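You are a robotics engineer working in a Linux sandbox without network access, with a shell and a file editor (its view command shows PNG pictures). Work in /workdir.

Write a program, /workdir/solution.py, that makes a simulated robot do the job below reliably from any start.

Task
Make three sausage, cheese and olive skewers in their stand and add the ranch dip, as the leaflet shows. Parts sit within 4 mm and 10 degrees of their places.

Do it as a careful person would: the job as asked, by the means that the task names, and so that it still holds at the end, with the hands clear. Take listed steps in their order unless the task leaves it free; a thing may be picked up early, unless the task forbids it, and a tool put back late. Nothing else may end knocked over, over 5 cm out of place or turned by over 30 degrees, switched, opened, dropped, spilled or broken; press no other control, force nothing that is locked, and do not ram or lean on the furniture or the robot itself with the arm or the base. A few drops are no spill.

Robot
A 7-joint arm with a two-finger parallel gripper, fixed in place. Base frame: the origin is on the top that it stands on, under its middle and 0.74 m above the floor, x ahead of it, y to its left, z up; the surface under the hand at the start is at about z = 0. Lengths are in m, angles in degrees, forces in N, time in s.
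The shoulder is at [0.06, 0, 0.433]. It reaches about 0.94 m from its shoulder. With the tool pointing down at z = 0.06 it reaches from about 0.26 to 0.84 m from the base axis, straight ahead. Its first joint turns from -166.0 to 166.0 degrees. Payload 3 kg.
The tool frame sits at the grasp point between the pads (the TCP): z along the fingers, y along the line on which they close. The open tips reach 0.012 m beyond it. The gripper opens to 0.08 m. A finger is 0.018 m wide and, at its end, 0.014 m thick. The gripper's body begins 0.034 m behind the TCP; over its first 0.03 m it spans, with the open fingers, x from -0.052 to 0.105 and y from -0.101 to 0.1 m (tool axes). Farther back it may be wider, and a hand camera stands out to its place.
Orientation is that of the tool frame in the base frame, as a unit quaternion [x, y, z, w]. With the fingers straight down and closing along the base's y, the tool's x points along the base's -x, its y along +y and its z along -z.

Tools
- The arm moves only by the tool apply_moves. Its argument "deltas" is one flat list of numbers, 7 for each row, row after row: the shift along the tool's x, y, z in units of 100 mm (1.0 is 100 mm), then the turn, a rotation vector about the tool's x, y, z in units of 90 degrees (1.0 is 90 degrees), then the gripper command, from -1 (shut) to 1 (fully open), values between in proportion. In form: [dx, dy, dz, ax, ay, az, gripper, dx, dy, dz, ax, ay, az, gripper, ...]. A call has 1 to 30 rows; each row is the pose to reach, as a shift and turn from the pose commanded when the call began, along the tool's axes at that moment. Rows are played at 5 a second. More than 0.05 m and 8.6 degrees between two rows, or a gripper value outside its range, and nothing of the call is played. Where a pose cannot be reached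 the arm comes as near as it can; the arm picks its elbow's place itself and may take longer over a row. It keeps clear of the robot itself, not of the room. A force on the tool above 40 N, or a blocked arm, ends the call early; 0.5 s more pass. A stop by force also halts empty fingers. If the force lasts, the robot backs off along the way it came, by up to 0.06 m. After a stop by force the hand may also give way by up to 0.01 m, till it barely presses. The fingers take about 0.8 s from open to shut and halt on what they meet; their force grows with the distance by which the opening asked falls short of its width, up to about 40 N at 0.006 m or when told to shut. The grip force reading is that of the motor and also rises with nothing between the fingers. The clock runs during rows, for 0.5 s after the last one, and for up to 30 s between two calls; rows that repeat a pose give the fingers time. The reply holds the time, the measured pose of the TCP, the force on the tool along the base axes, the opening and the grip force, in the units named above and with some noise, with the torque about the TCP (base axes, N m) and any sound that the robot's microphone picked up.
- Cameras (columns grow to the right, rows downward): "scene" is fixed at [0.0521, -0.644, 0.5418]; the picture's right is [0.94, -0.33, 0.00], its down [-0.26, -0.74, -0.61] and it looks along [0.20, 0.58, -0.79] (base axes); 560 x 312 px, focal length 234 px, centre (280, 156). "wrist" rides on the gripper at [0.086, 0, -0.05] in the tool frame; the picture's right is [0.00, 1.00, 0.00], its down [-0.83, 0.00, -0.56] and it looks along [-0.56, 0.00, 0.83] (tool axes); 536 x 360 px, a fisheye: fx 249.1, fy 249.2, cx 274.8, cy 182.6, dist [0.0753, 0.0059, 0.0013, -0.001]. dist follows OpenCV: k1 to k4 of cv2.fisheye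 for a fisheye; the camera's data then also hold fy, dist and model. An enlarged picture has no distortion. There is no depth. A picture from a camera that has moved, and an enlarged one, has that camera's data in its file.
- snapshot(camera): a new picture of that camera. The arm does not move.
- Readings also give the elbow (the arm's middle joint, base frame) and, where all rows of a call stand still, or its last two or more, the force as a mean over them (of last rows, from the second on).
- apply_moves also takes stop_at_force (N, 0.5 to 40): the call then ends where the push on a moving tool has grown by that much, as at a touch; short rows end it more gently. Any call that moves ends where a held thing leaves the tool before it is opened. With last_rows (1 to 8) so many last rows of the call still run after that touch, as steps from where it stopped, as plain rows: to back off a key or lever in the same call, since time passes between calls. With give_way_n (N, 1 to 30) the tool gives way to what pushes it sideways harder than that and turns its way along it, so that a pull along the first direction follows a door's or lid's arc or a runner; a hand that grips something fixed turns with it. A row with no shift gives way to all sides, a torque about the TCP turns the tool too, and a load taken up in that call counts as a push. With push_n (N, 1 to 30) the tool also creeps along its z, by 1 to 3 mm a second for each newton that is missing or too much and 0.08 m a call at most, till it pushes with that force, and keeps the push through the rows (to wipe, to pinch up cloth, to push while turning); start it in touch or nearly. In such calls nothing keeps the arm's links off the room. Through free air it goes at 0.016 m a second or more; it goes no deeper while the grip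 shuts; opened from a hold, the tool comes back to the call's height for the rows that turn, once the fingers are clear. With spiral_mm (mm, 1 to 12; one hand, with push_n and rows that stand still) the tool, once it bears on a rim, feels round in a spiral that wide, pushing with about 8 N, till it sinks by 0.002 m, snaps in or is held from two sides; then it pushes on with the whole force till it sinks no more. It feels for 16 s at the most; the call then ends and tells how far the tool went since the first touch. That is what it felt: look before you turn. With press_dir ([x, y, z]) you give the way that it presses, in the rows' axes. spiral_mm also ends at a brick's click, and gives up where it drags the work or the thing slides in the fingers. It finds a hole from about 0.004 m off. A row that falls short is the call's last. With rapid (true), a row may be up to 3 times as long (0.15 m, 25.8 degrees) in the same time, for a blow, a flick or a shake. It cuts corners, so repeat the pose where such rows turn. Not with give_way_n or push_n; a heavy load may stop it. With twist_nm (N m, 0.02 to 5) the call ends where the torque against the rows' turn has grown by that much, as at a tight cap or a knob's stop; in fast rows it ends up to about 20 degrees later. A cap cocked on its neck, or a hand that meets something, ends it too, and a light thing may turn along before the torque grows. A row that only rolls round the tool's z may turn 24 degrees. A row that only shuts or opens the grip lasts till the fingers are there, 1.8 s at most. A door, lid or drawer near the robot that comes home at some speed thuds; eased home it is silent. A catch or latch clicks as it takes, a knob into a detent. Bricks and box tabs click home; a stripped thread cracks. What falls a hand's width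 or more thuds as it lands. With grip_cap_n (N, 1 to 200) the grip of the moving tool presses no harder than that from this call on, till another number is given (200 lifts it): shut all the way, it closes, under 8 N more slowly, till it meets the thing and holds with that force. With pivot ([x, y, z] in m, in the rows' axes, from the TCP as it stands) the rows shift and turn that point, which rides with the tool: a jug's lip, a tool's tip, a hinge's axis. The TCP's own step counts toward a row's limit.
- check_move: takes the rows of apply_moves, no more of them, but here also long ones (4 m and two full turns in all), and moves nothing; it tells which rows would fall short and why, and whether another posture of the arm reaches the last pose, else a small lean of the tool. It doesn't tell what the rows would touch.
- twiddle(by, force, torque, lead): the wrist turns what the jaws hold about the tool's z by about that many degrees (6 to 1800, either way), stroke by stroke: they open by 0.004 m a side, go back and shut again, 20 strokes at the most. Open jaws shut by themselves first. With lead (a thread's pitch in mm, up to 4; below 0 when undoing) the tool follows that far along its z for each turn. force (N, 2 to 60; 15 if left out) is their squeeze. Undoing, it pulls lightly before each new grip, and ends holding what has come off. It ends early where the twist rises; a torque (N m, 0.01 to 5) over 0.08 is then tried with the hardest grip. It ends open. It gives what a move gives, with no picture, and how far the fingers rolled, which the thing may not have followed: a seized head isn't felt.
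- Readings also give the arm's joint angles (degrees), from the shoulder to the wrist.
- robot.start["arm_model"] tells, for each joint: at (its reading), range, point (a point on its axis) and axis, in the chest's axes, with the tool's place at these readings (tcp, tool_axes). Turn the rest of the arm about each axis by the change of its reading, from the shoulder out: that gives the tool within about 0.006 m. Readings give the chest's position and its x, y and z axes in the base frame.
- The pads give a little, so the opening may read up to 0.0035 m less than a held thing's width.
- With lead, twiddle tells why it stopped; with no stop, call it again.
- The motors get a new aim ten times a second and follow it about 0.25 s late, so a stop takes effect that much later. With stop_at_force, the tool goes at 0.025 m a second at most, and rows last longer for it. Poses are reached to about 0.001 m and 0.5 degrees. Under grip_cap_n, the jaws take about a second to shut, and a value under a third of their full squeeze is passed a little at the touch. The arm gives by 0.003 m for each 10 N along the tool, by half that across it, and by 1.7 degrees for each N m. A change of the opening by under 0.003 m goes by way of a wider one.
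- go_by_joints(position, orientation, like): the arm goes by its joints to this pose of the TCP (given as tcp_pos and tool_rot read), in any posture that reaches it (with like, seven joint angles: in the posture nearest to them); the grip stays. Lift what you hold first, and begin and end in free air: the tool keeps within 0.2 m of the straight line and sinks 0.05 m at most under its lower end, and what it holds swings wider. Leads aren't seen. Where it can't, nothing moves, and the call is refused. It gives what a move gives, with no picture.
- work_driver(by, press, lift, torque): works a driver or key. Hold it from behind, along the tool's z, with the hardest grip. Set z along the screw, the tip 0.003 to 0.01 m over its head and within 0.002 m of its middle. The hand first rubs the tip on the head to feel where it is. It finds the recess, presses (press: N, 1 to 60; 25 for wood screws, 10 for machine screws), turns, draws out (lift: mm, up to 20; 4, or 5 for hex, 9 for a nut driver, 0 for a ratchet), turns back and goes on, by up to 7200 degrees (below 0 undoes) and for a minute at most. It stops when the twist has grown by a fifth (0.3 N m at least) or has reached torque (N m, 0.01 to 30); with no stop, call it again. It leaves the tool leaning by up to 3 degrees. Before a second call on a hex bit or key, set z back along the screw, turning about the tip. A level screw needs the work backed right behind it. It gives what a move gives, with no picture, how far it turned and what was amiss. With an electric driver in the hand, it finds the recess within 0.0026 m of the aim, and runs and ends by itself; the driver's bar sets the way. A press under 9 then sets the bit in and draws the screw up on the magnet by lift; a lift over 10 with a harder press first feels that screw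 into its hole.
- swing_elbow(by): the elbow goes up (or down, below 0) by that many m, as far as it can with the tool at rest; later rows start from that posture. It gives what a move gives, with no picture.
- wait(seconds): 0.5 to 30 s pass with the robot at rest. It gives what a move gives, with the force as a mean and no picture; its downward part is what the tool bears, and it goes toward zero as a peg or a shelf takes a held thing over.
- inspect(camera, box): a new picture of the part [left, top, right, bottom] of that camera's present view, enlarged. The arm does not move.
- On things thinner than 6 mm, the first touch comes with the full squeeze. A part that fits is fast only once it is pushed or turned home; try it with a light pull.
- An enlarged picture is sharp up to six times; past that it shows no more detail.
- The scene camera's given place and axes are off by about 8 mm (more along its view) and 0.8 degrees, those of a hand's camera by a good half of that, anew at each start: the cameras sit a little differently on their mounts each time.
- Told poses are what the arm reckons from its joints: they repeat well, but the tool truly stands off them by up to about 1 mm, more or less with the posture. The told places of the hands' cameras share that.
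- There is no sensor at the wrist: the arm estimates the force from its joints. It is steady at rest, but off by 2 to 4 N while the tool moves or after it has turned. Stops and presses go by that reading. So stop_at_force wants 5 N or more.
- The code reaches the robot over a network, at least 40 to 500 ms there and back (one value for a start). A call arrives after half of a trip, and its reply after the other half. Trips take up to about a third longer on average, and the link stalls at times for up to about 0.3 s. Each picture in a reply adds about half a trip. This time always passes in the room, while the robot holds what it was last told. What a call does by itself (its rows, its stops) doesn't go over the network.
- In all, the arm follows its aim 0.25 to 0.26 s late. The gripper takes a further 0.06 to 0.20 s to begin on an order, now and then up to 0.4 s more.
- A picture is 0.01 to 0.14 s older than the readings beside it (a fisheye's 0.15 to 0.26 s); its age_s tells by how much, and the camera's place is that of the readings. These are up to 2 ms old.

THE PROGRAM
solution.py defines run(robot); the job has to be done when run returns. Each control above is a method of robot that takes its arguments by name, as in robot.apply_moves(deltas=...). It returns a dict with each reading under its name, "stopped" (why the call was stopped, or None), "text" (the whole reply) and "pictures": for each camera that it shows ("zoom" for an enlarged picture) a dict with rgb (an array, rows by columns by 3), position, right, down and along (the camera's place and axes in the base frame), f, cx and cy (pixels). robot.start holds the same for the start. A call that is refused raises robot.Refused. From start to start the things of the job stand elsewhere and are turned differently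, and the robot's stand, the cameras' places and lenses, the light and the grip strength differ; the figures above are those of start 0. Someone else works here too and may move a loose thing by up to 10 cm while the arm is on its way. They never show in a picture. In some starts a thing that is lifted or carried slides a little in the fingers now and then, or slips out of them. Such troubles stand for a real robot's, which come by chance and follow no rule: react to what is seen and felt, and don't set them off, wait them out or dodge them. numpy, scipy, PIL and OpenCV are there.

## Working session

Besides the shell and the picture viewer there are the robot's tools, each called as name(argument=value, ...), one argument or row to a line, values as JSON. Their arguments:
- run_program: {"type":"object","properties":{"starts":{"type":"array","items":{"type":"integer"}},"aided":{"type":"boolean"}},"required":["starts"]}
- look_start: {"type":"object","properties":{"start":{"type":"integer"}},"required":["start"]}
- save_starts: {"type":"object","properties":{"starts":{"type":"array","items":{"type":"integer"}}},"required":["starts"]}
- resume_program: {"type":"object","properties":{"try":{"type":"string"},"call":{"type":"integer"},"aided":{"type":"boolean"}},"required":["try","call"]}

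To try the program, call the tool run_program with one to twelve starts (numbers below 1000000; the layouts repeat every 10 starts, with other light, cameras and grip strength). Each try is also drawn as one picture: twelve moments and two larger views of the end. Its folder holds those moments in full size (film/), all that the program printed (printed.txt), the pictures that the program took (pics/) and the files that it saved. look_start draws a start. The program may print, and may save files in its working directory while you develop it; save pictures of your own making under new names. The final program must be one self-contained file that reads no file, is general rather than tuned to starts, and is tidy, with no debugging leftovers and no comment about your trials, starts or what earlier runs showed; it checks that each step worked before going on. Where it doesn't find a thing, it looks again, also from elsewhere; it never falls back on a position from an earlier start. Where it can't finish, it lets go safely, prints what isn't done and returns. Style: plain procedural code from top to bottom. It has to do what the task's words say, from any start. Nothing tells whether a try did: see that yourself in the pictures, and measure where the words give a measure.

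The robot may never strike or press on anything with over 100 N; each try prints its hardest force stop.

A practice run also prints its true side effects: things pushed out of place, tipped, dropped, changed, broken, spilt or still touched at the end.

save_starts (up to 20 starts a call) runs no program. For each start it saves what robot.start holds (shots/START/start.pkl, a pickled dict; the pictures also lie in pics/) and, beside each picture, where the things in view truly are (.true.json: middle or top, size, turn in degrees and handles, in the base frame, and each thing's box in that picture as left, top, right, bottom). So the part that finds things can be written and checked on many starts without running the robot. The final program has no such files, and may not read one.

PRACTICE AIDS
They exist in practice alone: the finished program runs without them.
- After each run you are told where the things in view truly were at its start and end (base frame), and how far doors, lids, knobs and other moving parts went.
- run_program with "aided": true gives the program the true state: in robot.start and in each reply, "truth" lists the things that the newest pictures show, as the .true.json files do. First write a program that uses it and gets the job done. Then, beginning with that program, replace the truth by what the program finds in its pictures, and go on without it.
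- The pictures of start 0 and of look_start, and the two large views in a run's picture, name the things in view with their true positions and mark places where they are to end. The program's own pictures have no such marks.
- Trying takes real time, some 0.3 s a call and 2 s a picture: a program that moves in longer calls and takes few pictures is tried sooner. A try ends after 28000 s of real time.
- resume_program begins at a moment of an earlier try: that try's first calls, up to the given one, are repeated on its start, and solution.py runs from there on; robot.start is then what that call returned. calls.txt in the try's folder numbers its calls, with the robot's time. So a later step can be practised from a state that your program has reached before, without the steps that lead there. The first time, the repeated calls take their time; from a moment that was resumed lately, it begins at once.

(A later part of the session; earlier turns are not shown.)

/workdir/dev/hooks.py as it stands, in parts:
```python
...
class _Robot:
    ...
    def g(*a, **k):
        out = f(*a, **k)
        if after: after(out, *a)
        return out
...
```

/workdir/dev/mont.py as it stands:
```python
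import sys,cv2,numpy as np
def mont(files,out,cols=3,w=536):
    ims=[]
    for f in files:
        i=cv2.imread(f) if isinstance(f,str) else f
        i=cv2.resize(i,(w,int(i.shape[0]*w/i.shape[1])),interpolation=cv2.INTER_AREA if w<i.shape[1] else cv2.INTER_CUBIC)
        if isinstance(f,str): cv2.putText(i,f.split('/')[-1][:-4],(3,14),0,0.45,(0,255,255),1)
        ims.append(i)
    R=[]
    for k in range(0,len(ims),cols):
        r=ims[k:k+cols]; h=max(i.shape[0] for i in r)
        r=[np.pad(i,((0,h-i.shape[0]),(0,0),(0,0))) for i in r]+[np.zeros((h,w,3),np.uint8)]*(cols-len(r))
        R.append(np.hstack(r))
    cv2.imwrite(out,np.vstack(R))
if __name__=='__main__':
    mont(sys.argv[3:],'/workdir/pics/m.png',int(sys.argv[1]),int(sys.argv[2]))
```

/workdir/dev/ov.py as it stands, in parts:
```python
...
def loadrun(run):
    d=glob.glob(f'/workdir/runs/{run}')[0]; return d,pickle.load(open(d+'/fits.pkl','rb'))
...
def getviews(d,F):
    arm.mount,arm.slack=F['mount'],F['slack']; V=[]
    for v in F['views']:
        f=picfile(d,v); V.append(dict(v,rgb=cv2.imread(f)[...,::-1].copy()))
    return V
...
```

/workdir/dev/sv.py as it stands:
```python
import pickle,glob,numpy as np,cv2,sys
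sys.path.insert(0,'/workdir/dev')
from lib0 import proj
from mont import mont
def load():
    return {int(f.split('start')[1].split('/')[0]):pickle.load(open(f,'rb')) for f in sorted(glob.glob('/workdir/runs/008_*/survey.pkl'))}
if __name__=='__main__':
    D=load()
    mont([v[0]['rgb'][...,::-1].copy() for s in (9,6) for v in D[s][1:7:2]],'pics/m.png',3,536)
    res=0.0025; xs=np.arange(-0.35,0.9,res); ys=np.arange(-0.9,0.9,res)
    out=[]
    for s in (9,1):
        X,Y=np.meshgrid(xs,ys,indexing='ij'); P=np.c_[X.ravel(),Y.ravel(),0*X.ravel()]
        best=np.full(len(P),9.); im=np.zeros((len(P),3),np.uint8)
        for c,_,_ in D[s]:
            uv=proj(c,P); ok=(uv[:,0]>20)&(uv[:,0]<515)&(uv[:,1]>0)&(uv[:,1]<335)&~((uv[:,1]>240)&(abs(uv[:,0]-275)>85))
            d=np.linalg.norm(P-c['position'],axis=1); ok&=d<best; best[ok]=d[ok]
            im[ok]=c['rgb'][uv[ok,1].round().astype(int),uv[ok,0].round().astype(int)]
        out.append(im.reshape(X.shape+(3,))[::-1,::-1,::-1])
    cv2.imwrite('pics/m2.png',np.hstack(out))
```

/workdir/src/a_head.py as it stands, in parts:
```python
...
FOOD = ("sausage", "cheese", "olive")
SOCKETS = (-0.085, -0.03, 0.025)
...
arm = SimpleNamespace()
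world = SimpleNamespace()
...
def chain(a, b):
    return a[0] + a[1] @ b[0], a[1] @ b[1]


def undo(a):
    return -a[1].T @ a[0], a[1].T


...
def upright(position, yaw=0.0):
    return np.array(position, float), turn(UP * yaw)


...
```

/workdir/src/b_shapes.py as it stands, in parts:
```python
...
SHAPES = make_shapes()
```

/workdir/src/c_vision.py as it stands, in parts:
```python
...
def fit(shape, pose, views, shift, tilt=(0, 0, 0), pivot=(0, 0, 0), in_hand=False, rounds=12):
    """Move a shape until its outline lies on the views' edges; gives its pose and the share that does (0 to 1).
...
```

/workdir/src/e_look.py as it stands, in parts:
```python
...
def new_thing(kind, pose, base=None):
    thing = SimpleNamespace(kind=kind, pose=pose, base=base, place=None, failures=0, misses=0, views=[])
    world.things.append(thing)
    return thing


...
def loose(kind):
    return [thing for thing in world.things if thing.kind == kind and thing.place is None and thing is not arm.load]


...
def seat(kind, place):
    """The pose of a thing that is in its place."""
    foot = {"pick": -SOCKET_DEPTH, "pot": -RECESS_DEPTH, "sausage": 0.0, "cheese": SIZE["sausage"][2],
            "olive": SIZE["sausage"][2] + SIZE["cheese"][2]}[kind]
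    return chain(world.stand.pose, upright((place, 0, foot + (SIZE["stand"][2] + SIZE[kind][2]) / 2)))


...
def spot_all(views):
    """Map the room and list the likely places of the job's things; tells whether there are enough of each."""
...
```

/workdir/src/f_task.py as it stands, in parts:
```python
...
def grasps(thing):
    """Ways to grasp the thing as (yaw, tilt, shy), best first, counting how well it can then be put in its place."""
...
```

```bash
cd /workdir && cat > dev/t4.py <<'E'
import sys,time,cProfile,pstats; sys.path.insert(0,'dev')
from ov import *
from sv import load
d,P=loadrun('011_start2')
world.maps={k:v.astype(np.float32) for k,v in P['maps'].items()}; world.things=[]; arm.load=None; arm.mount=P['mount']
world.stand=new_thing('stand',upright((0.387,-0.317,0.015),-90)); world.rest=new_thing('rest',upright((0.192,-0.313,0.0125),-97))
for x in SOCKETS:
    t=new_thing('pick',seat('pick',x),world.stand); t.place=x
for k,ps in dict(sausage=[(0.14,-0.171,0.008),(0.251,-0.111,0.015),(0.293,-0.279,0.008)],cheese=[(0.295,-0.351,0.01),(0.256,-0.434,0.01)],olive=[(0.128,-0.312,0.012),(0.434,-0.48,0.019)],pot=[(0.273,-0.601,0.02)]).items():
    for p in ps: new_thing(k,upright(p))
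def a():
    for k in FOOD+('pot',):
        for t in loose(k): t0=time.time(); g=grasps(t); print(k,t.pose[0],np.round(g[:2],3).tolist(),round(time.time()-t0,1))
def b():
    V=load()[12]; arm.slack=0.005; views=[]
    for c,tr,r in V:
        tool=(np.array(r['tcp_pos']),Rotation.from_quat(r['tool_rot']).as_matrix()); told=(c['position'],np.c_[c['right'],c['down'],c['along']])
        if not views: arm.mount=chain(undo(tool),told)
        views.append(dict(c,tool=chain(told,undo(arm.mount)),gap=0.08))
    spot_all(views)
def c():
    for k in (12,14,95,98,102):
        F=P['fits'][k]; fit(SHAPES[F['kind']],F['pose'],getviews(d,F),F['shift'],F['tilt'],F['pivot'],F['in_hand'],F['rounds'])
for f in sys.argv[1]:
    pr=cProfile.Profile(); pr.runcall(globals()[f]); pstats.Stats(pr).sort_stats('tottime').print_stats(7)
E
python3 dev/t4.py abc | grep -v '^$' | cut -c1-150
```

```text
sausage [ 0.14  -0.171  0.008] [[345.0, 30.0, 0.0], [345.0, 40.0, 0.004]] 3.6
sausage [ 0.251 -0.111  0.015] [[300.0, 10.0, 0.0], [120.0, -10.0, 0.0]] 8.8
sausage [ 0.293 -0.279  0.008] [[0.0, 0.0, 0.0], [330.0, -10.0, 0.0]] 7.2
cheese [ 0.295 -0.351  0.01 ] [[0.0, 0.0, 0.0], [0.0, -10.0, 0.0]] 5.6
cheese [ 0.256 -0.434  0.01 ] [[270.0, 0.0, 0.0], [270.0, -10.0, 0.0]] 4.5
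olive [ 0.128 -0.312  0.012] [[345.0, -10.0, 0.0], [0.0, -10.0, 0.0]] 5.4
olive [ 0.434 -0.48   0.019] [[60.0, -20.0, 0.0], [30.0, -20.0, 0.0]] 9.1
pot [ 0.273 -0.601  0.02 ] [[300.0, 0.0, 0.0], [315.0, 0.0, 0.0]] 1.4
         3513391 function calls (3513092 primitive calls) in 45.478 seconds
   Ordered by: internal time
   List reduced from 207 to 7 due to restriction <7>
   ncalls  tottime  percall  cumtime  percall filename:lineno(function)
   216828   22.090    0.000   22.090    0.000 {method 'reduce' of 'numpy.ufunc' objects}
    26384   11.544    0.000   32.731    0.001 <string>:148(box_distances)
    13192    2.552    0.000   42.923    0.003 <string>:543(gaps)
    52768    1.383    0.000    3.016    0.000 <string>:502(wall_distance)
    45690    1.006    0.000    1.039    0.000 <string>:95(carry)
   100081    0.550    0.000    0.550    0.000 {built-in method numpy.array}
         108392 function calls (108371 primitive calls) in 28.115 seconds
   Ordered by: internal time
   List reduced from 322 to 7 due to restriction <7>
   ncalls  tottime  percall  cumtime  percall filename:lineno(function)
      207   16.122    0.078   16.122    0.078 {filter2D}
      781    2.160    0.003    3.355    0.004 <string>:249(project)
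      210    1.265    0.006    2.499    0.012 <string>:317(edge_maps)
     1497    0.955    0.001    0.955    0.001 {built-in method numpy.array}
     2136    0.873    0.000    0.873    0.000 {method 'reduce' of 'numpy.ufunc' objects}
       10    0.632    0.063    0.632    0.063 {built-in method _pickle.load}
       49    0.620    0.013    3.527    0.072 <string>:412(from_above)
         81158 function calls (81148 primitive calls) in 2.666 seconds
   Ordered by: internal time
   List reduced from 243 to 7 due to restriction <7>
   ncalls  tottime  percall  cumtime  percall filename:lineno(function)
       84    1.039    0.012    2.115    0.025 <string>:317(edge_maps)
      288    0.483    0.002    0.483    0.002 {method 'at' of 'numpy.ufunc' objects}
      186    0.210    0.001    0.210    0.001 {GaussianBlur}
     3741    0.172    0.000    0.172    0.000 {method 'reduce' of 'numpy.ufunc' objects}
       71    0.103    0.001    2.493    0.035 <string>:377(support)
       72    0.090    0.001    0.090    0.001 <string>:71(wrap)
      288    0.086    0.000    0.108    0.000 <string>:249(project)
```

```bash
cd /workdir; ls; wc -l src/*.py dev/*.py; cat src/a_head.py src/b_shapes.py
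```

```text
dev
pics
runs
shots
solution.py
src
start0
  163 src/a_head.py
   76 src/b_shapes.py
  266 src/c_vision.py
  176 src/d_motion.py
  299 src/e_look.py
  332 src/f_task.py
    4 dev/build.py
   20 dev/cls.py
   26 dev/e1.py
   33 dev/e2.py
   24 dev/e3.py
   18 dev/e4.py
   18 dev/e5.py
   83 dev/hooks.py
   43 dev/lib0.py
   43 dev/meas.py
   16 dev/mont.py
   31 dev/ov.py
   20 dev/sv.py
   36 dev/t1.py
   25 dev/t2.py
   22 dev/t3.py
   25 dev/t4.py
 1799 total
"""Make three sausage, cheese and olive skewers in their stand and add the ranch dip.

The hand camera surveys the table and is calibrated on the stand. Then, in the leaflet's order,
the picks go into the sockets, the sausage, cheese and olives go onto the picks and the pot goes
into the recess. Every thing is measured where it lies, again in the fingers and again in its place.

Lengths are in metres and angles in degrees. A pose is a pair (position, 3 x 3 axes).
"""
from types import SimpleNamespace

import cv2
import numpy as np
from scipy import ndimage
from scipy.optimize import least_squares
from scipy.spatial.transform import Rotation

UP = np.array([0.0, 0.0, 1.0])
SHOULDER = np.array([0.06, 0.0, 0.433])
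ROBOT_BASE = [((-0.19, -0.14, 0.078), (0.152, 0.20, 0.10)), ((-0.10, -0.10, 0.0), (0.135, 0.10, 0.45))]
HAND = [((-0.022, -0.102, -0.10), (0.022, 0.102, -0.0344)), ((-0.053, -0.017, -0.085), (-0.02, 0.017, -0.044)),
        ((0.083, -0.014, -0.08), (0.098, 0.014, -0.046)), ((0.072, -0.014, -0.083), (0.108, 0.014, -0.056)),
        ((0.02, -0.014, -0.10), (0.09, 0.014, -0.07)), ((-0.068, -0.092, -0.14), (0.046, 0.046, -0.095)),
        ((-0.05, -0.05, -0.27), (0.05, 0.05, -0.14))]
GRIP_FORCE = 15
TOUCH_FORCE = 6

SIZE = {"stand": (0.24, 0.08, 0.03), "rest": (0.12, 0.04, 0.025), "pick": (0.0035, 0.0035, 0.105),
        "sausage": (0.03, 0.03, 0.016), "cheese": (0.02, 0.02, 0.02), "olive": (0.021, 0.021, 0.024),
        "pot": (0.05, 0.05, 0.04)}
FOOD = ("sausage", "cheese", "olive")
SOCKETS = (-0.085, -0.03, 0.025)
SOCKET_DEPTH = 0.022
RECESS, RECESS_RADIUS, RECESS_DEPTH = 0.083, 0.024, 0.022
REST_HOLES = (-0.04, 0.0, 0.04)
REST_DEPTH = 0.02
PLATE_HEIGHT = 0.007
CLUTTER_HEIGHT = 0.055
LEAFLET_LEAN = np.radians(63)

CELL = 0.0025
MAP_HALF = 0.92

arm = SimpleNamespace()
world = SimpleNamespace()


class Trouble(Exception):
    """A step did not work; the text says why."""


# ---------------------------------------------------------------- geometry

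def unit(v):
    return v / (np.linalg.norm(v, axis=-1, keepdims=True) + 1e-12)


def turn(vector):
    return Rotation.from_rotvec(np.asarray(vector, float), degrees=True).as_matrix()


def turn_onto(a, b):
    """The smallest turn that takes direction a to direction b."""
    axis = np.cross(a, b)
    return turn(unit(axis) * np.degrees(np.arctan2(np.linalg.norm(axis), a @ b)))


def angle_between(a, b):
    return np.degrees(np.arccos(np.clip(unit(a) @ unit(b), -1, 1)))


def wrap(angle, middle=0.0, period=360.0):
    return (angle - middle + period / 2) % period - period / 2 + middle


def heading(v):
    return np.degrees(np.arctan2(v[1], v[0]))


def level(angle):
    return np.array([np.cos(np.radians(angle)), np.sin(np.radians(angle)), 0.0])


def apart(a, b):
    return np.hypot(a[0] - b[0], a[1] - b[1])


def chain(a, b):
    return a[0] + a[1] @ b[0], a[1] @ b[1]


def undo(a):
    return -a[1].T @ a[0], a[1].T


def carry(pose, points):
    return np.asarray(points, float) @ pose[1].T + pose[0]


def shifted(pose, by):
    return pose[0] + by, pose[1]


def upright(position, yaw=0.0):
    return np.array(position, float), turn(UP * yaw)


def backed(pose, by):
    return pose[0] - by * pose[1][:, 2], pose[1]


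def turn_vector(a, b):
    """The turn from pose a to pose b, about a's axes."""
    return Rotation.from_matrix(a[1].T @ b[1]).as_rotvec(degrees=True)


def between(a, b, share):
    return a[0] + share * (b[0] - a[0]), a[1] @ turn(share * turn_vector(a, b))


def tool_axes(yaw, tilt=0.0, roll=0.0):
    """Fingers down and the camera looking along yaw; a positive tilt raises the camera's side."""
    return Rotation.from_euler("ZXY", [yaw, roll, tilt + 180], degrees=True).as_matrix()


def to_polar(pose):
    """Azimuth, radius and height about the shoulder's axis, then yaw against the azimuth, tilt and roll."""
    yaw, roll, tilt = Rotation.from_matrix(pose[1]).as_euler("ZXY", degrees=True)
    azimuth = heading(pose[0] - SHOULDER)
    return np.array([azimuth, apart(pose[0], SHOULDER), pose[0][2], wrap(yaw - azimuth, 45), wrap(tilt - 180), roll])


def from_polar(polar):
    azimuth, radius, z, yaw, tilt, roll = polar
    return np.r_[SHOULDER[:2], z] + radius * level(azimuth), tool_axes(azimuth + yaw, tilt, roll)


def box_corners(low, high):
    return np.array([[x, y, z] for x in (low[0], high[0]) for y in (low[1], high[1]) for z in (low[2], high[2])])


def box_skin(low, high, spacing):
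    """Points on the faces of a box."""
    lines = [np.linspace(a, b, int(np.ceil((b - a) / spacing)) + 1) for a, b in zip(low, high)]
    points = np.stack(np.meshgrid(*lines), -1).reshape(-1, 3)
    return points[(np.isclose(points, low) | np.isclose(points, high)).any(1)]


def box_distances(points, boxes):
    """For each box, the distance to the nearest of the points; below zero where one is inside."""
    boxes = np.array(boxes)
    out = np.maximum(boxes[:, None, 0] - points, points - boxes[:, None, 1])
    return (np.sqrt((np.maximum(out, 0) ** 2).sum(2)) + np.minimum(out.max(2), 0)).min(1, initial=1.0)


def finger_boxes(gap):
    boxes = []
    for inner, outer, top, bottom, half in ((0, 0.014, -0.006, 0.0115, 0.009), (0.007, 0.019, -0.014, -0.006, 0.01),
                                            (0.010, 0.0245, -0.034, -0.014, 0.0105)):
        boxes.append(((-half, gap / 2 + inner, top), (half, gap / 2 + outer, bottom)))
        boxes.append(((-half, -gap / 2 - outer, top), (half, -gap / 2 - inner, bottom)))
    return boxes


# ---------------------------------------------------------------- shapes
# A shape is a table of edge samples: point, tangent, the two faces' normals, sharpness and weight.

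def samples(points, tangents, face_a, face_b, sharp, weight=1.0):
    columns = [np.broadcast_to(np.asarray(v, float), points.shape) for v in (points, tangents, face_a, face_b)]
    return np.column_stack(columns + [np.full(len(points), float(sharp)), np.full(len(points), weight)])


def circle(count):
    a = np.arange(count) * 2 * np.pi / count
    return np.c_[np.cos(a), np.sin(a), 0 * a], np.c_[-np.sin(a), np.cos(a), 0 * a]


def rim(centre, radius, normal=UP, count=24, weight=1.0):
    out, along = circle(count)
    return samples(np.asarray(centre) + radius * out, along, normal, normal, True, weight)


def revolved(profile, spacing, count=48):
    """A convex body of revolution from its (radius, z) corners, listed upward."""
    out, along = circle(count)
    profile = np.array(profile, float)
    slopes = unit(np.diff(profile, axis=0))
    normals = [np.array([0.0, -1.0])] + [np.array([dz, -dr]) for dr, dz in slopes] + [np.array([0.0, 1.0])]
    parts = []
    for k, (radius, z) in enumerate(profile):
        below, above = normals[k], normals[k + 1]
        parts.append(samples(radius * out + z * UP, along, below[0] * out + below[1] * UP,
                             above[0] * out + above[1] * UP, below @ above < 0.75))
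    for k, (dr, dz) in enumerate(slopes):
        steps = int(np.ceil(np.linalg.norm(profile[k + 1] - profile[k]) / spacing))
        sides = [dz * (out + side * np.pi / count * along) - dr * UP for side in (-1, 1)]
        for share in (np.arange(steps) + 0.5) / steps:
            radius, z = profile[k] + share * (profile[k + 1] - profile[k])
            parts.append(samples(radius * out + z * UP, dr * out + dz * UP, sides[0], sides[1], False))
    return np.vstack(parts)


def block(size, spacing, rounding=0.0):
    inner, eye, parts = np.array(size) / 2 - rounding, np.eye(3), []
    for k in range(3):
        steps = int(np.ceil(size[k] / spacing))
        line = np.outer((np.arange(steps) + 0.5) / steps - 0.5, eye[k] * 2 * inner[k])
        for a, b in [(i * eye[k - 1], j * eye[k - 2]) for i in (-1, 1) for j in (-1, 1)]:
            for arc in ((0, 15, 30), (30, 45, 60), (60, 75, 90)) if rounding else ((0, 45, 90),):
                face_a, out, face_b = (level(angle) @ [a, b, UP] for angle in arc)
                parts.append(samples(line + (a + b) * inner + rounding * out, eye[k], face_a, face_b, arc[1] == 45))
    return np.vstack(parts)


def hole_rims(kind, radius):
    return [rim(side * UP * SIZE[kind][2] / 2, radius, side * UP) for side in (-1, 1)]


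def make_shapes():
    sockets = [rim((x, 0, 0.015), radius, count=20) for x in SOCKETS for radius in (0.005, 0.0021)]
    olive = [(0.0068, -0.012), (0.0094, -0.007), (0.0104, 0.0), (0.0094, 0.007), (0.0068, 0.012)]
    pick = revolved([(0.00175, -0.0525), (0.00175, 0.0425), (0.0006, 0.0525)], 0.001, 32)
    return {
        "stand": np.vstack([block(SIZE["stand"], 0.005), rim((RECESS, 0, 0.015), RECESS_RADIUS, count=40)] + sockets),
        "socket": np.vstack([rim((0, 0, 0), 0.005, count=40), rim((0, 0, 0), 0.0021, count=40)]),
        "recess": rim((0, 0, 0), RECESS_RADIUS, count=80),
        "rest": block(SIZE["rest"], 0.004),
        "pick": pick,
        "tip": pick[pick[:, 2] > 0.008],
        "sausage": np.vstack([revolved([(0.015, -0.008), (0.015, 0.008)], 0.002)] + hole_rims("sausage", 0.0035)),
        "cheese": np.vstack([block(SIZE["cheese"], 0.002, 0.0006)] + hole_rims("cheese", 0.00245)),
        "olive": np.vstack([revolved(olive, 0.0015)] + hole_rims("olive", 0.0035)),
        "pot": np.vstack([revolved([(0.0208, -0.02), (0.0248, 0.02)], 0.004), rim(UP * 0.02, 0.0227, count=48),
                          rim(UP * 0.0145, 0.0221, count=48)]),
    }


SHAPES = make_shapes()
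```

```bash
cd /workdir; cat src/c_vision.py
```

```text
# ---------------------------------------------------------------- pictures
# A view is a picture of the hand camera with the tool's pose and opening at that moment.

def camera_pose(view):
    return chain(view["tool"], arm.mount)


def project(view, points, camera=None):
    """Pixels of points given in the base frame, or in the frame in which the camera's pose is given."""
    position, axes = camera_pose(view) if camera is None else camera
    x, y, z = np.moveaxis((np.asarray(points, float) - position) @ axes, -1, 0)
    if "dist" in view:
        off = np.hypot(x, y) + 1e-9
        angle = np.minimum(np.arctan2(off, z), 1.6)
        scale = angle * np.polyval(list(view["dist"][::-1]) + [1.0], angle ** 2) / off
    else:
        scale = 1 / np.maximum(z, 1e-3)
    return np.stack([view["cx"] + view["f"] * x * scale, view["cy"] + view.get("fy", view["f"]) * y * scale], -1)


def lookup(image, pixels):
    pixels = pixels.astype(np.float32)
    return cv2.remap(image, pixels[..., 0], pixels[..., 1], cv2.INTER_LINEAR, borderValue=0)


def blank_out(image, pixels):
    cv2.fillConvexPoly(image, cv2.convexHull(np.clip(pixels, -3000, 3000).astype(np.int32)), 0)


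def free_pixels(view):
    """1 where the picture shows the room, 0 where it shows the hand or nothing."""
    if "free" not in view:
        free = np.ones(view["rgb"].shape[:2], np.float32)
        for low, high in finger_boxes(view["gap"]):
            blank_out(free, project(view, box_corners(np.array(low) - arm.slack, np.array(high) + arm.slack), arm.mount))
        if "dist" in view:
            rows, columns = np.indices(free.shape)
            free[(rows > 0.92 * len(free)) | (np.hypot(columns - view["cx"], rows - view["cy"]) > 1.08 * view["f"])] = 0
        view["free"] = free
    return view["free"]


def log_colours(view):
    """Per pixel: log red/green, log green/blue and log green."""
    smooth = cv2.GaussianBlur(view["rgb"].astype(np.float32), (0, 0), 0.7 if "dist" in view else 1.5)
    r, g, b = cv2.split(np.log(smooth + 4))
    return np.dstack([r - g, g - b, g])


def table_colour(views):
    pixels = np.vstack([log_colours(view)[free_pixels(view) > 0] for view in views])
    a, b, light = pixels.T
    wood = pixels[(a > 0.05) & (a < 0.45) & (b > 0.18) & (b < 0.7) & (light > np.median(light) - 0.35)]
    return np.median(wood, axis=0)


def colour_mask(view, kind):
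    """1 where a pixel has the colour of that kind of thing, judged against the table's colour."""
    if "tones" not in view:
        view["tones"] = (log_colours(view) - world.table_colour).astype(np.float32)
    a, b, light = cv2.split(view["tones"])
    rules = {
        "table": lambda: (abs(a) < 0.075) & (b > -0.11) & (b < 0.16) & (light > -0.55),
        "paper": lambda: (a + b < -0.22) & (light > -0.6),
        "stand": lambda: (light < -0.28) & (a + b > -0.33) & (a - b > 0.02),
        "rest": lambda: (a + b < -0.3) & (light < 0.05),
        "sausage": lambda: (a - b > 0.24) & (a > 0.1) & ((light > -0.5) | (a > 0.27)),
        "cheese": lambda: (b > 0.26) & (a > 0.03) & (b > a + 0.12),
        "olive": lambda: (a < -0.07) & (b > 0.05),
        "pot": lambda: (a + b < -0.42) & (light < 0.15),
        "dip": lambda: (a + b < -0.2) & (light > 0.05),
    }
    return rules[kind]().astype(np.float32)


def edge_maps(view, blur):
    """For 12 directions, how near each pixel is to an edge of that direction (0 to 1)."""
    if "edges" not in view:
        r, g, b = cv2.split(np.sqrt(view["rgb"].astype(np.float32) + 4))
        image = cv2.GaussianBlur(np.dstack([(r + g + b) / 3, r - g, (r + g) / 2 - b]), (0, 0), 0.7 if "dist" in view else 1.3)
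        gx, gy = cv2.Sobel(image, -1, 1, 0, scale=0.125), cv2.Sobel(image, -1, 0, 1, scale=0.125)
        xx, xy, yy = (gx * gx).sum(2), (gx * gy).sum(2), (gy * gy).sum(2)
        angle = 0.5 * np.arctan2(2 * xy, xx - yy)
        strength = np.sqrt(0.5 * (xx + yy + np.hypot(xx - yy, 2 * xy)))
        normal = np.dstack([np.cos(angle), np.sin(angle)])
        grid = np.dstack(np.indices(strength.shape)[::-1])
        before, after = lookup(strength, grid - normal), lookup(strength, grid + normal)
        crest = (strength > before) & (strength >= after)
        crest[[0, 1, -2, -1]] = crest[:, [0, 1, -2, -1]] = False
        offset = (after - before)[crest] / (2 * (2 * strength - before - after)[crest] + 1e-9)
        x, y = (grid[crest] + offset[:, None] * normal[crest]).T
        weight = strength[crest] ** 3 / (strength[crest] ** 3 + max(0.05, 2.8 * np.median(strength)) ** 3)
        maps = np.zeros((12,) + strength.shape, np.float32)
        for k in range(12):
            share = weight * np.clip(1.9 - abs(wrap(np.degrees(angle[crest]) - 15 * k, period=180)) / 15, 0, 1)
            on = share > 0.02
            for dx in (0, 1):
                for dy in (0, 1):
                    col, row = x[on].astype(int) + dx, y[on].astype(int) + dy
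                    np.add.at(maps[k], (row, col), share[on] * (1 - abs(col - x[on])) * (1 - abs(row - y[on])))
        view["edges"] = {0: maps}
    if blur not in view["edges"]:
        spread = [cv2.GaussianBlur(m, (0, 0), blur) for m in view["edges"][0]]
        view["edges"][blur] = np.tanh(np.vstack(spread) * blur * 3.0) * np.tile(free_pixels(view), (12, 1))
    return view["edges"][blur]


def outline(shape, pose, view, camera):
    """The shape's edge samples that show in the view: their points, direction numbers and weights."""
    sight = carry(undo(pose), camera[0]) - shape[:, :3]
    front_a, front_b = (sight * shape[:, 6:9]).sum(1) > 0, (sight * shape[:, 9:12]).sum(1) > 0
    shown = shape[(front_a != front_b) | (front_a & (shape[:, 12] > 0))]
    pixels = project(view, carry(pose, shown[:, :3]), camera)
    step = project(view, carry(pose, shown[:, :3] + 1e-4 * shown[:, 3:6]), camera) - pixels
    direction = np.round(np.degrees(np.arctan2(step[:, 0], -step[:, 1])) / 15).astype(int) % 12
    seen = lookup(free_pixels(view), pixels[None])[0] > 0.5 if len(shown) else np.zeros(0, bool)
    return shown[seen, :3], direction[seen], shown[seen, 13]


def fit(shape, pose, views, shift, tilt=(0, 0, 0), pivot=(0, 0, 0), in_hand=False, rounds=12):
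    """Move a shape until its outline lies on the views' edges; gives its pose and the share that does (0 to 1).

    shift and tilt are the doubts about the pose: along the frame's axes, and about the shape's own
    axes through pivot. With in_hand the pose is in the tool's frame.
    """
    doubt = np.r_[np.broadcast_to(shift, 3), tilt].astype(float)
    free, pivot = doubt > 0, np.asarray(pivot, float)
    cameras = [arm.mount if in_hand else camera_pose(view) for view in views]

    def poses_of(changes):
        full = np.zeros((len(changes), 6))
        full[:, free] = changes * doubt[free]
        axes = pose[1] @ turn(full[:, 3:])
        return pose[0] + full[:, :3] + pose[1] @ pivot - axes @ pivot, axes

    def support(changes, blur=None):
        positions, axes = poses_of(changes)
        total, count = np.zeros(len(changes)), 0.0
        for view, camera in zip(views, cameras):
            points, direction, weight = outline(shape, (positions[0], axes[0]), view, camera)
            if len(points) < 4:
                continue
            pixels = project(view, points @ axes.transpose(0, 2, 1) + positions[:, None], camera)
            scatter = np.sqrt(np.median(((pixels - pixels[0]) ** 2).sum(2)))
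            maps = edge_maps(view, blur or 2 ** int(np.clip(np.round(np.log2(scatter / 2.5 + 0.01)), 0, 3)))
            rows = len(maps) // 12
            pixels[..., 1] = np.clip(pixels[..., 1], 0, rows - 1) + direction * rows
            total += lookup(maps, pixels) @ weight
            count += weight.sum()
        return total / max(count, 0.25 * len(shape) ** 0.8)

    best, spread = np.zeros(free.sum()), np.eye(free.sum())
    for _ in range(rounds if free.any() else 0):
        changes = np.vstack([best, best + world.random.standard_normal((80 + 60 * len(best), len(best))) @ np.linalg.cholesky(spread).T])
        merit = support(changes) - 0.004 * (changes ** 2).sum(1)
        top = changes[np.argsort(-merit)[:len(changes) // 12]]
        best = top[:len(top) // 2].mean(0)
        spread = 0.8 * (top - best).T @ (top - best) / len(top) + 0.2 * spread
    positions, axes = poses_of(best[None])
    return (positions[0], axes[0]), support(best[None], 1)[0]


# ---------------------------------------------------------------- finding things

def ground_grid(centre, half, z):
    line = np.arange(-half, half + CELL / 2, CELL)
    x, y = np.meshgrid(centre[0] + line, centre[1] + line, indexing="ij")
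    return np.dstack([x, y, np.full_like(x, z)])


def from_above(view, grid, *kinds):
    """Where the view sees the grid's points, and its colour masks there."""
    pixels = project(view, grid)
    sight = grid - camera_pose(view)[0]
    seen = (lookup(free_pixels(view), pixels) > 0.9) & (np.hypot(sight[..., 0], sight[..., 1]) < -2.2 * sight[..., 2])
    return [seen] + [lookup(colour_mask(view, kind), pixels) * seen for kind in kinds]


def stencil(inside, outer, yaw=None):
    """A kernel that averages between two outlines: circles of these radii, or rectangles of these half sizes."""
    x, y, _ = np.moveaxis(ground_grid((0, 0), np.ceil(np.linalg.norm(outer) / CELL) * CELL, 0), -1, 0)
    if yaw is None:
        mask = (np.hypot(x, y) >= inside) & (np.hypot(x, y) < outer)
    else:
        c, s, _ = level(yaw)
        u, v = abs(c * x + s * y), abs(c * y - s * x)
        mask = (u < outer[0]) & (v < outer[1]) & ((u >= inside[0]) | (v >= inside[1]))
    return (mask / mask.sum()).astype(np.float32)


def peaks(score, grid, floor, spacing):
    top = (score == ndimage.maximum_filter(score, int(spacing / CELL) | 1)) & (score > floor)
    found = []
    for i, j in sorted(zip(*np.nonzero(top)), key=lambda cell: -score[cell]):
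        if all(apart(grid[i, j], grid[cell]) > spacing / 2 for cell in found):
            found.append((i, j))
    return found


def spot_round(kind, views, centre, half):
    """Likely places of a piece of food or the pot, best first, as (position, score)."""
    radius, height = SIZE[kind][0] / 2, SIZE[kind][2]
    grid = ground_grid(centre, half, 0.038 if kind == "pot" else 0.015)
    scores = [np.zeros(grid.shape[:2], np.float32)]
    for view in views:
        if kind == "pot":
            _, blue, dip = from_above(view, grid, "pot", "dip")
            ring = cv2.filter2D(cv2.dilate(blue, np.ones((2, 2))), -1, stencil(0.021, 0.027))
            scores.append(np.minimum(2 * ring, cv2.filter2D(dip, -1, stencil(0, 0.019))) - 0.5 * cv2.filter2D(dip, -1, stencil(0.025, 0.029)))
        else:
            _, mask = from_above(view, grid, kind)
            scores.append(cv2.filter2D(mask, -1, stencil(0, radius)) - 1.5 * cv2.filter2D(mask, -1, stencil(radius + 0.006, radius + 0.012)))
    score = np.sort(scores, axis=0)[-min(len(views), 2):].mean(0)
    return [(np.r_[grid[cell][:2], height / 2], score[cell]) for cell in peaks(score, grid, 0.25, 3.2 * radius)
            if wall_distance(grid[cell]) > 0]


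def spot_block(kind, views, centre, half):
    """The pose of the stand or the pick rest and how well its edges fit, or None."""
    grid = ground_grid(centre, half, SIZE[kind][2])
    layers = [from_above(view, grid, kind) for view in views]
    mask = (sum(layer[1] for layer in layers) / np.maximum(sum(layer[0] * 1.0 for layer in layers), 1)).astype(np.float32)
    half_size, yaws = np.array(SIZE[kind][:2]) / 2, np.arange(0, 180, 5)
    scores = np.array([cv2.filter2D(mask, -1, stencil((0, 0), half_size, yaw))
                       - cv2.filter2D(mask, -1, stencil(half_size + 0.005, half_size + 0.025, yaw)) for yaw in yaws])
    tried = []
    for cell in [c for c in peaks(scores.max(0), grid, 0.3, 0.08) if wall_distance(grid[c]) > 0][:4]:
        position, yaw = np.r_[grid[cell][:2], SIZE[kind][2] / 2], yaws[scores[:, cell[0], cell[1]].argmax()]
        for view in sorted(views, key=lambda v: apart(camera_pose(v)[0], position))[:2]:
            for flip in (0, 180) if kind == "stand" else (0,):
                pose, merit = fit(SHAPES[kind], upright(position, yaw + flip), [view], (0.006, 0.006, arm.slack), (0, 0, 3), rounds=9)
                tried.append((merit + 0.5 * scores[:, cell[0], cell[1]].max(), merit, (np.r_[pose[0][:2], position[2]], pose[1])))
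    return max(tried, key=lambda t: t[0])[:0:-1] if tried else None


def map_room(views):
    """Distance maps to what is on the table besides the job's things: tall (leaflets, walls), low and flat (plates)."""
    grid = ground_grid((0, 0), MAP_HALF, 0)
    seen, table, paper = np.sum([from_above(view, grid, "table", "paper") for view in views], axis=0)
    covered = (seen > 0) & (table < np.maximum(0.5, 0.3 * seen))
    white = (paper > 0.5 * seen) & (seen > 0)

    def grown(mask, by):
        return ndimage.distance_transform_edt(~mask) * CELL <= by if mask.any() else mask

    def wider_than(mask, width):
        return grown(~grown(~mask, width / 2), 0.7 * width) & mask

    beyond = (seen == 0) & (np.hypot(grid[..., 0], grid[..., 1]) > 0.6)
    sheet = ~grown(~grown(white, 0.04), 0.04)
    open_table = grown(~grown(covered | (seen == 0), 0.004), 0.004)
    blots, _ = ndimage.label(open_table)
    open_table &= np.bincount(blots.ravel())[blots] * CELL ** 2 > 0.004
    tall = wider_than((sheet & ~open_table) | beyond, 0.13) & ~beyond
    low = wider_than(covered & ~white & ~tall, 0.125)
    flat = wider_than(~grown(~grown(white & covered, 0.012), 0.012) & ~tall, 0.055)
    world.maps = {name: ((ndimage.distance_transform_edt(~mask) - ndimage.distance_transform_edt(mask)) * CELL
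                         if mask.any() else np.ones(mask.shape)) for name, mask in (("tall", tall), ("low", low), ("flat", flat))}


def wall_distance(points, name="tall"):
    """Level distance to the nearest thing of that map; below zero inside it."""
    cells = np.clip(np.round((np.asarray(points)[..., :2] + MAP_HALF) / CELL).astype(int), 0, len(world.maps[name]) - 1)
    return world.maps[name][cells[..., 0], cells[..., 1]]
```

```bash
cd /workdir; cat src/d_motion.py
```

```text
# ---------------------------------------------------------------- room to move
# A thing has a kind, a pose and a base: the stand or the rest that it sits in, or None.

def make_skins():
    skins = {kind: SHAPES[kind][::3, :3] for kind in FOOD + ("pot",)}
    skins.update({kind: box_skin(-np.array(SIZE[kind]) / 2, np.array(SIZE[kind]) / 2, 0.008) for kind in ("stand", "rest")})
    skins["pick"] = np.vstack([circle(4)[0] * (0.003 + 0.025 * z) + z * UP for z in np.linspace(-0.0525, 0.0525, 22)])
    return skins


SKINS = make_skins()
HAND_SKIN = np.vstack([box_skin(low, high, 0.02) for low, high in HAND])


def corners(kind, pose, margin=0.0):
    half = np.array(SIZE[kind]) / 2 + margin
    return carry(pose, box_corners(-half, half))


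def obstacles(without=None):
    return np.vstack([np.zeros((0, 3))] + [carry(thing.pose, SKINS[thing.kind]) for thing in world.things
                                          if thing is not without and thing is not arm.load])


def wrist_centre(pose):
    flange = backed(pose, 0.21)[0]
    inward = SHOULDER - flange
    return flange + 0.088 * unit(inward - (inward @ pose[1][:, 2]) * pose[1][:, 2])


def in_reach(pose):
    return 0.208 < np.linalg.norm(wrist_centre(pose) - SHOULDER) < 0.70


def gaps(pose, opening, points, loaded=False):
    """Distances from each part of the hand, and from its load if asked, to the points and to the room."""
    points = points[np.linalg.norm(points - backed(pose, 0.08)[0], axis=1) < 0.22]
    fingers = finger_boxes(opening)
    found = list(box_distances(carry(undo(pose), points), HAND + fingers))
    body, tips = carry(pose, HAND_SKIN), carry(pose, np.vstack([box_corners(*box) for box in fingers[:2]]))
    if loaded:
        load, half = chain(pose, arm.held), np.array(SIZE[arm.load.kind]) / 2
        found += list(box_distances(carry(undo(load), points), [(-half, half)]))
        tips = np.vstack([tips, corners(arm.load.kind, load)])
        found.append(tips[:, 2].min() - PLATE_HEIGHT)
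    found += list(box_distances(np.vstack([body, tips]), ROBOT_BASE))
    body = np.vstack([body, wrist_centre(pose) + box_corners([-0.05] * 3, [0.05] * 3)])
    every = np.vstack([body, tips])
    return np.array(found + [
        body[:, 2].min() - PLATE_HEIGHT,
        np.maximum(wall_distance(tips, "flat"), 4 * (tips[:, 2] - PLATE_HEIGHT)).min(),
        np.maximum(wall_distance(every, "low"), every[:, 2] - CLUTTER_HEIGHT).min(),
        (wall_distance(every) * np.sin(LEAFLET_LEAN) + every[:, 2] * np.cos(LEAFLET_LEAN)).min() - 0.004,
        max((wall_distance(every) + 0.1 * every[:, 2]).min() / 3 + 0.01, 0.008)])


def strain(poses, opening, points):
    """How awkward these poses of one orientation are; infinite where the hand does not fit or reach."""
    _, _, _, yaw, tilt, roll = to_polar(poses[0])
    if abs(yaw - 45) > 152 or not all(in_reach(pose) for pose in poses):
        return np.inf
    least = 1.0
    for pose in poses:
        least = np.minimum(least, gaps(pose, opening, points))
        if least.min() < 0.002:
            return np.inf
    return 3 * np.exp(-least / 0.005).sum() + 0.5 * ((yaw - 30) / 150) ** 4 + (np.hypot(tilt, roll) / 40) ** 2


# ---------------------------------------------------------------- moving

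def note(reply):
    arm.pose = np.array(reply["tcp_pos"], float), Rotation.from_quat(reply["tool_rot"]).as_matrix()
    arm.gap = reply["finger_gap"]
    return reply["stopped"]


def rows_for(poses):
    rows, last = [], np.zeros(3)
    for pose in poses:
        vector = turn_vector(arm.aim, pose)
        last = min(vector, vector - 360 * unit(vector), key=lambda v: np.linalg.norm(v - last))
        rows += [*(10 * (pose[0] - arm.aim[0]) @ arm.aim[1]), *(last / 90), arm.opening / 0.04 - 1]
    return [float(value) for value in rows]


def play(poses, **options):
    """One call through these poses; gives why it was stopped, or None."""
    stopped = note(arm.robot.apply_moves(deltas=rows_for(poses), grip_cap_n=GRIP_FORCE, **options))
    astray = np.linalg.norm(arm.pose[0] - poses[-1][0]) > 0.003 or np.linalg.norm(turn_vector(arm.pose, poses[-1])) > 1.5
    arm.aim = arm.pose if stopped or astray else between(poses[-1], arm.pose, 0.3)
    if arm.load and arm.opening == 0 and arm.gap < 0.4 * SIZE[arm.load.kind][0]:
        thing, arm.load = arm.load, None
        thing.pose, thing.failures = upright(np.r_[chain(arm.pose, arm.held)[0][:2], 0.01]), -1
        raise Trouble(f"the {thing.kind} left the fingers")
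    return stopped


def glide(path, step=0.04, **options):
    """Follow the poses with a soft start and stop, by about step in a row."""
    path = [arm.aim] + path
    lengths = [max(np.linalg.norm(b[0] - a[0]) / step, np.linalg.norm(turn_vector(a, b)) / 7, 1e-6) for a, b in zip(path, path[1:])]
    marks = np.r_[0, np.cumsum(lengths)]
    calls = int(np.ceil(marks[-1] / 25))
    for call in range(calls):
        count = int(np.ceil(marks[-1] / calls)) + 2
        speeds = np.minimum(np.minimum(np.arange(count) + 1, count - np.arange(count)) / 3, 1)
        places = np.interp((call + np.cumsum(speeds) / speeds.sum()) * marks[-1] / calls, marks, np.arange(len(path)))
        poses = [between(path[k], path[k + 1], place - k) for place in places for k in [min(int(place), len(path) - 2)]]
        stopped = play(poses + poses[-1:], **options)
        if stopped:
            return stopped
    return None


def go(*path, step=0.02, **options):
    stopped = glide(list(path), step, **options)
    if stopped or np.linalg.norm(arm.pose[0] - path[-1][0]) > 0.008:
        raise Trouble(f"the hand did not get where it should ({stopped or 'out of reach'})")


def settle(pose, point):
    """Go to the pose, then take out the sideways miss that the arm's friction leaves at this point of the tool."""
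    go(pose, step=0.01)
    for _ in range(3):
        miss = carry(pose, point) - carry(arm.pose, point)
        if np.hypot(*miss[:2]) < 0.0005:
            break
        play([shifted(arm.aim, 0.7 * miss)] * 2)


def feel(pose, step=0.002):
    """Creep to the pose; tells whether something was touched on the way."""
    return bool(glide([pose], step, stop_at_force=TOUCH_FORCE))


def grip(opening):
    arm.opening = min(opening, 0.08)
    play([arm.aim] * 3)


def reachable(path):
    every = int(np.ceil(len(path) / 30))
    return "fall short" not in arm.robot.check_move(deltas=rows_for(path[::-every][::-1]))["text"]


def route(goal):
    """The lowest clear way up, round the robot and down to the goal, or None."""
    points, opening, loaded = obstacles(), max(arm.gap, arm.opening), arm.load is not None
    start, end = to_polar(arm.aim), to_polar(goal)
    needed = np.minimum(np.minimum(gaps(arm.aim, opening, points, loaded), gaps(goal, opening, points, loaded)) - 0.003, 0.018)
    needed[-1] = 0
    for rise in (0, 0.02, 0.04, 0.07, 0.1, 0.14, 0.19, 0.25):
        for pull in (0, 0.4, 0.8):
            stops = [start, start.copy(), end.copy(), end]
            for stop in stops[1:3]:
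                stop[1] += pull * (0.4 - stop[1])
                stop[2] = max(start[2], end[2]) + rise
            path = []
            for a, b in zip(stops, stops[1:]):
                count = int(np.ceil(np.abs((b - a) / (3, 0.02, 0.02, 8, 8, 8)).max()))
                path += [from_polar(a + (b - a) * (k + 1) / count) for k in range(count)]
            if all(in_reach(pose) for pose in path[2:]) and all((gaps(pose, opening, points, loaded) >= needed).all() for pose in path):
                return path + [goal]
    return None


def travel(goal, then=()):
    """Go to the goal if there is a way to it and the arm can go on through the further poses."""
    path = route(goal)
    if path is None or not reachable(path) or (then and not reachable(path + list(then))):
        return False
    go(*path, step=0.025 if arm.load else 0.04)
    return True
```

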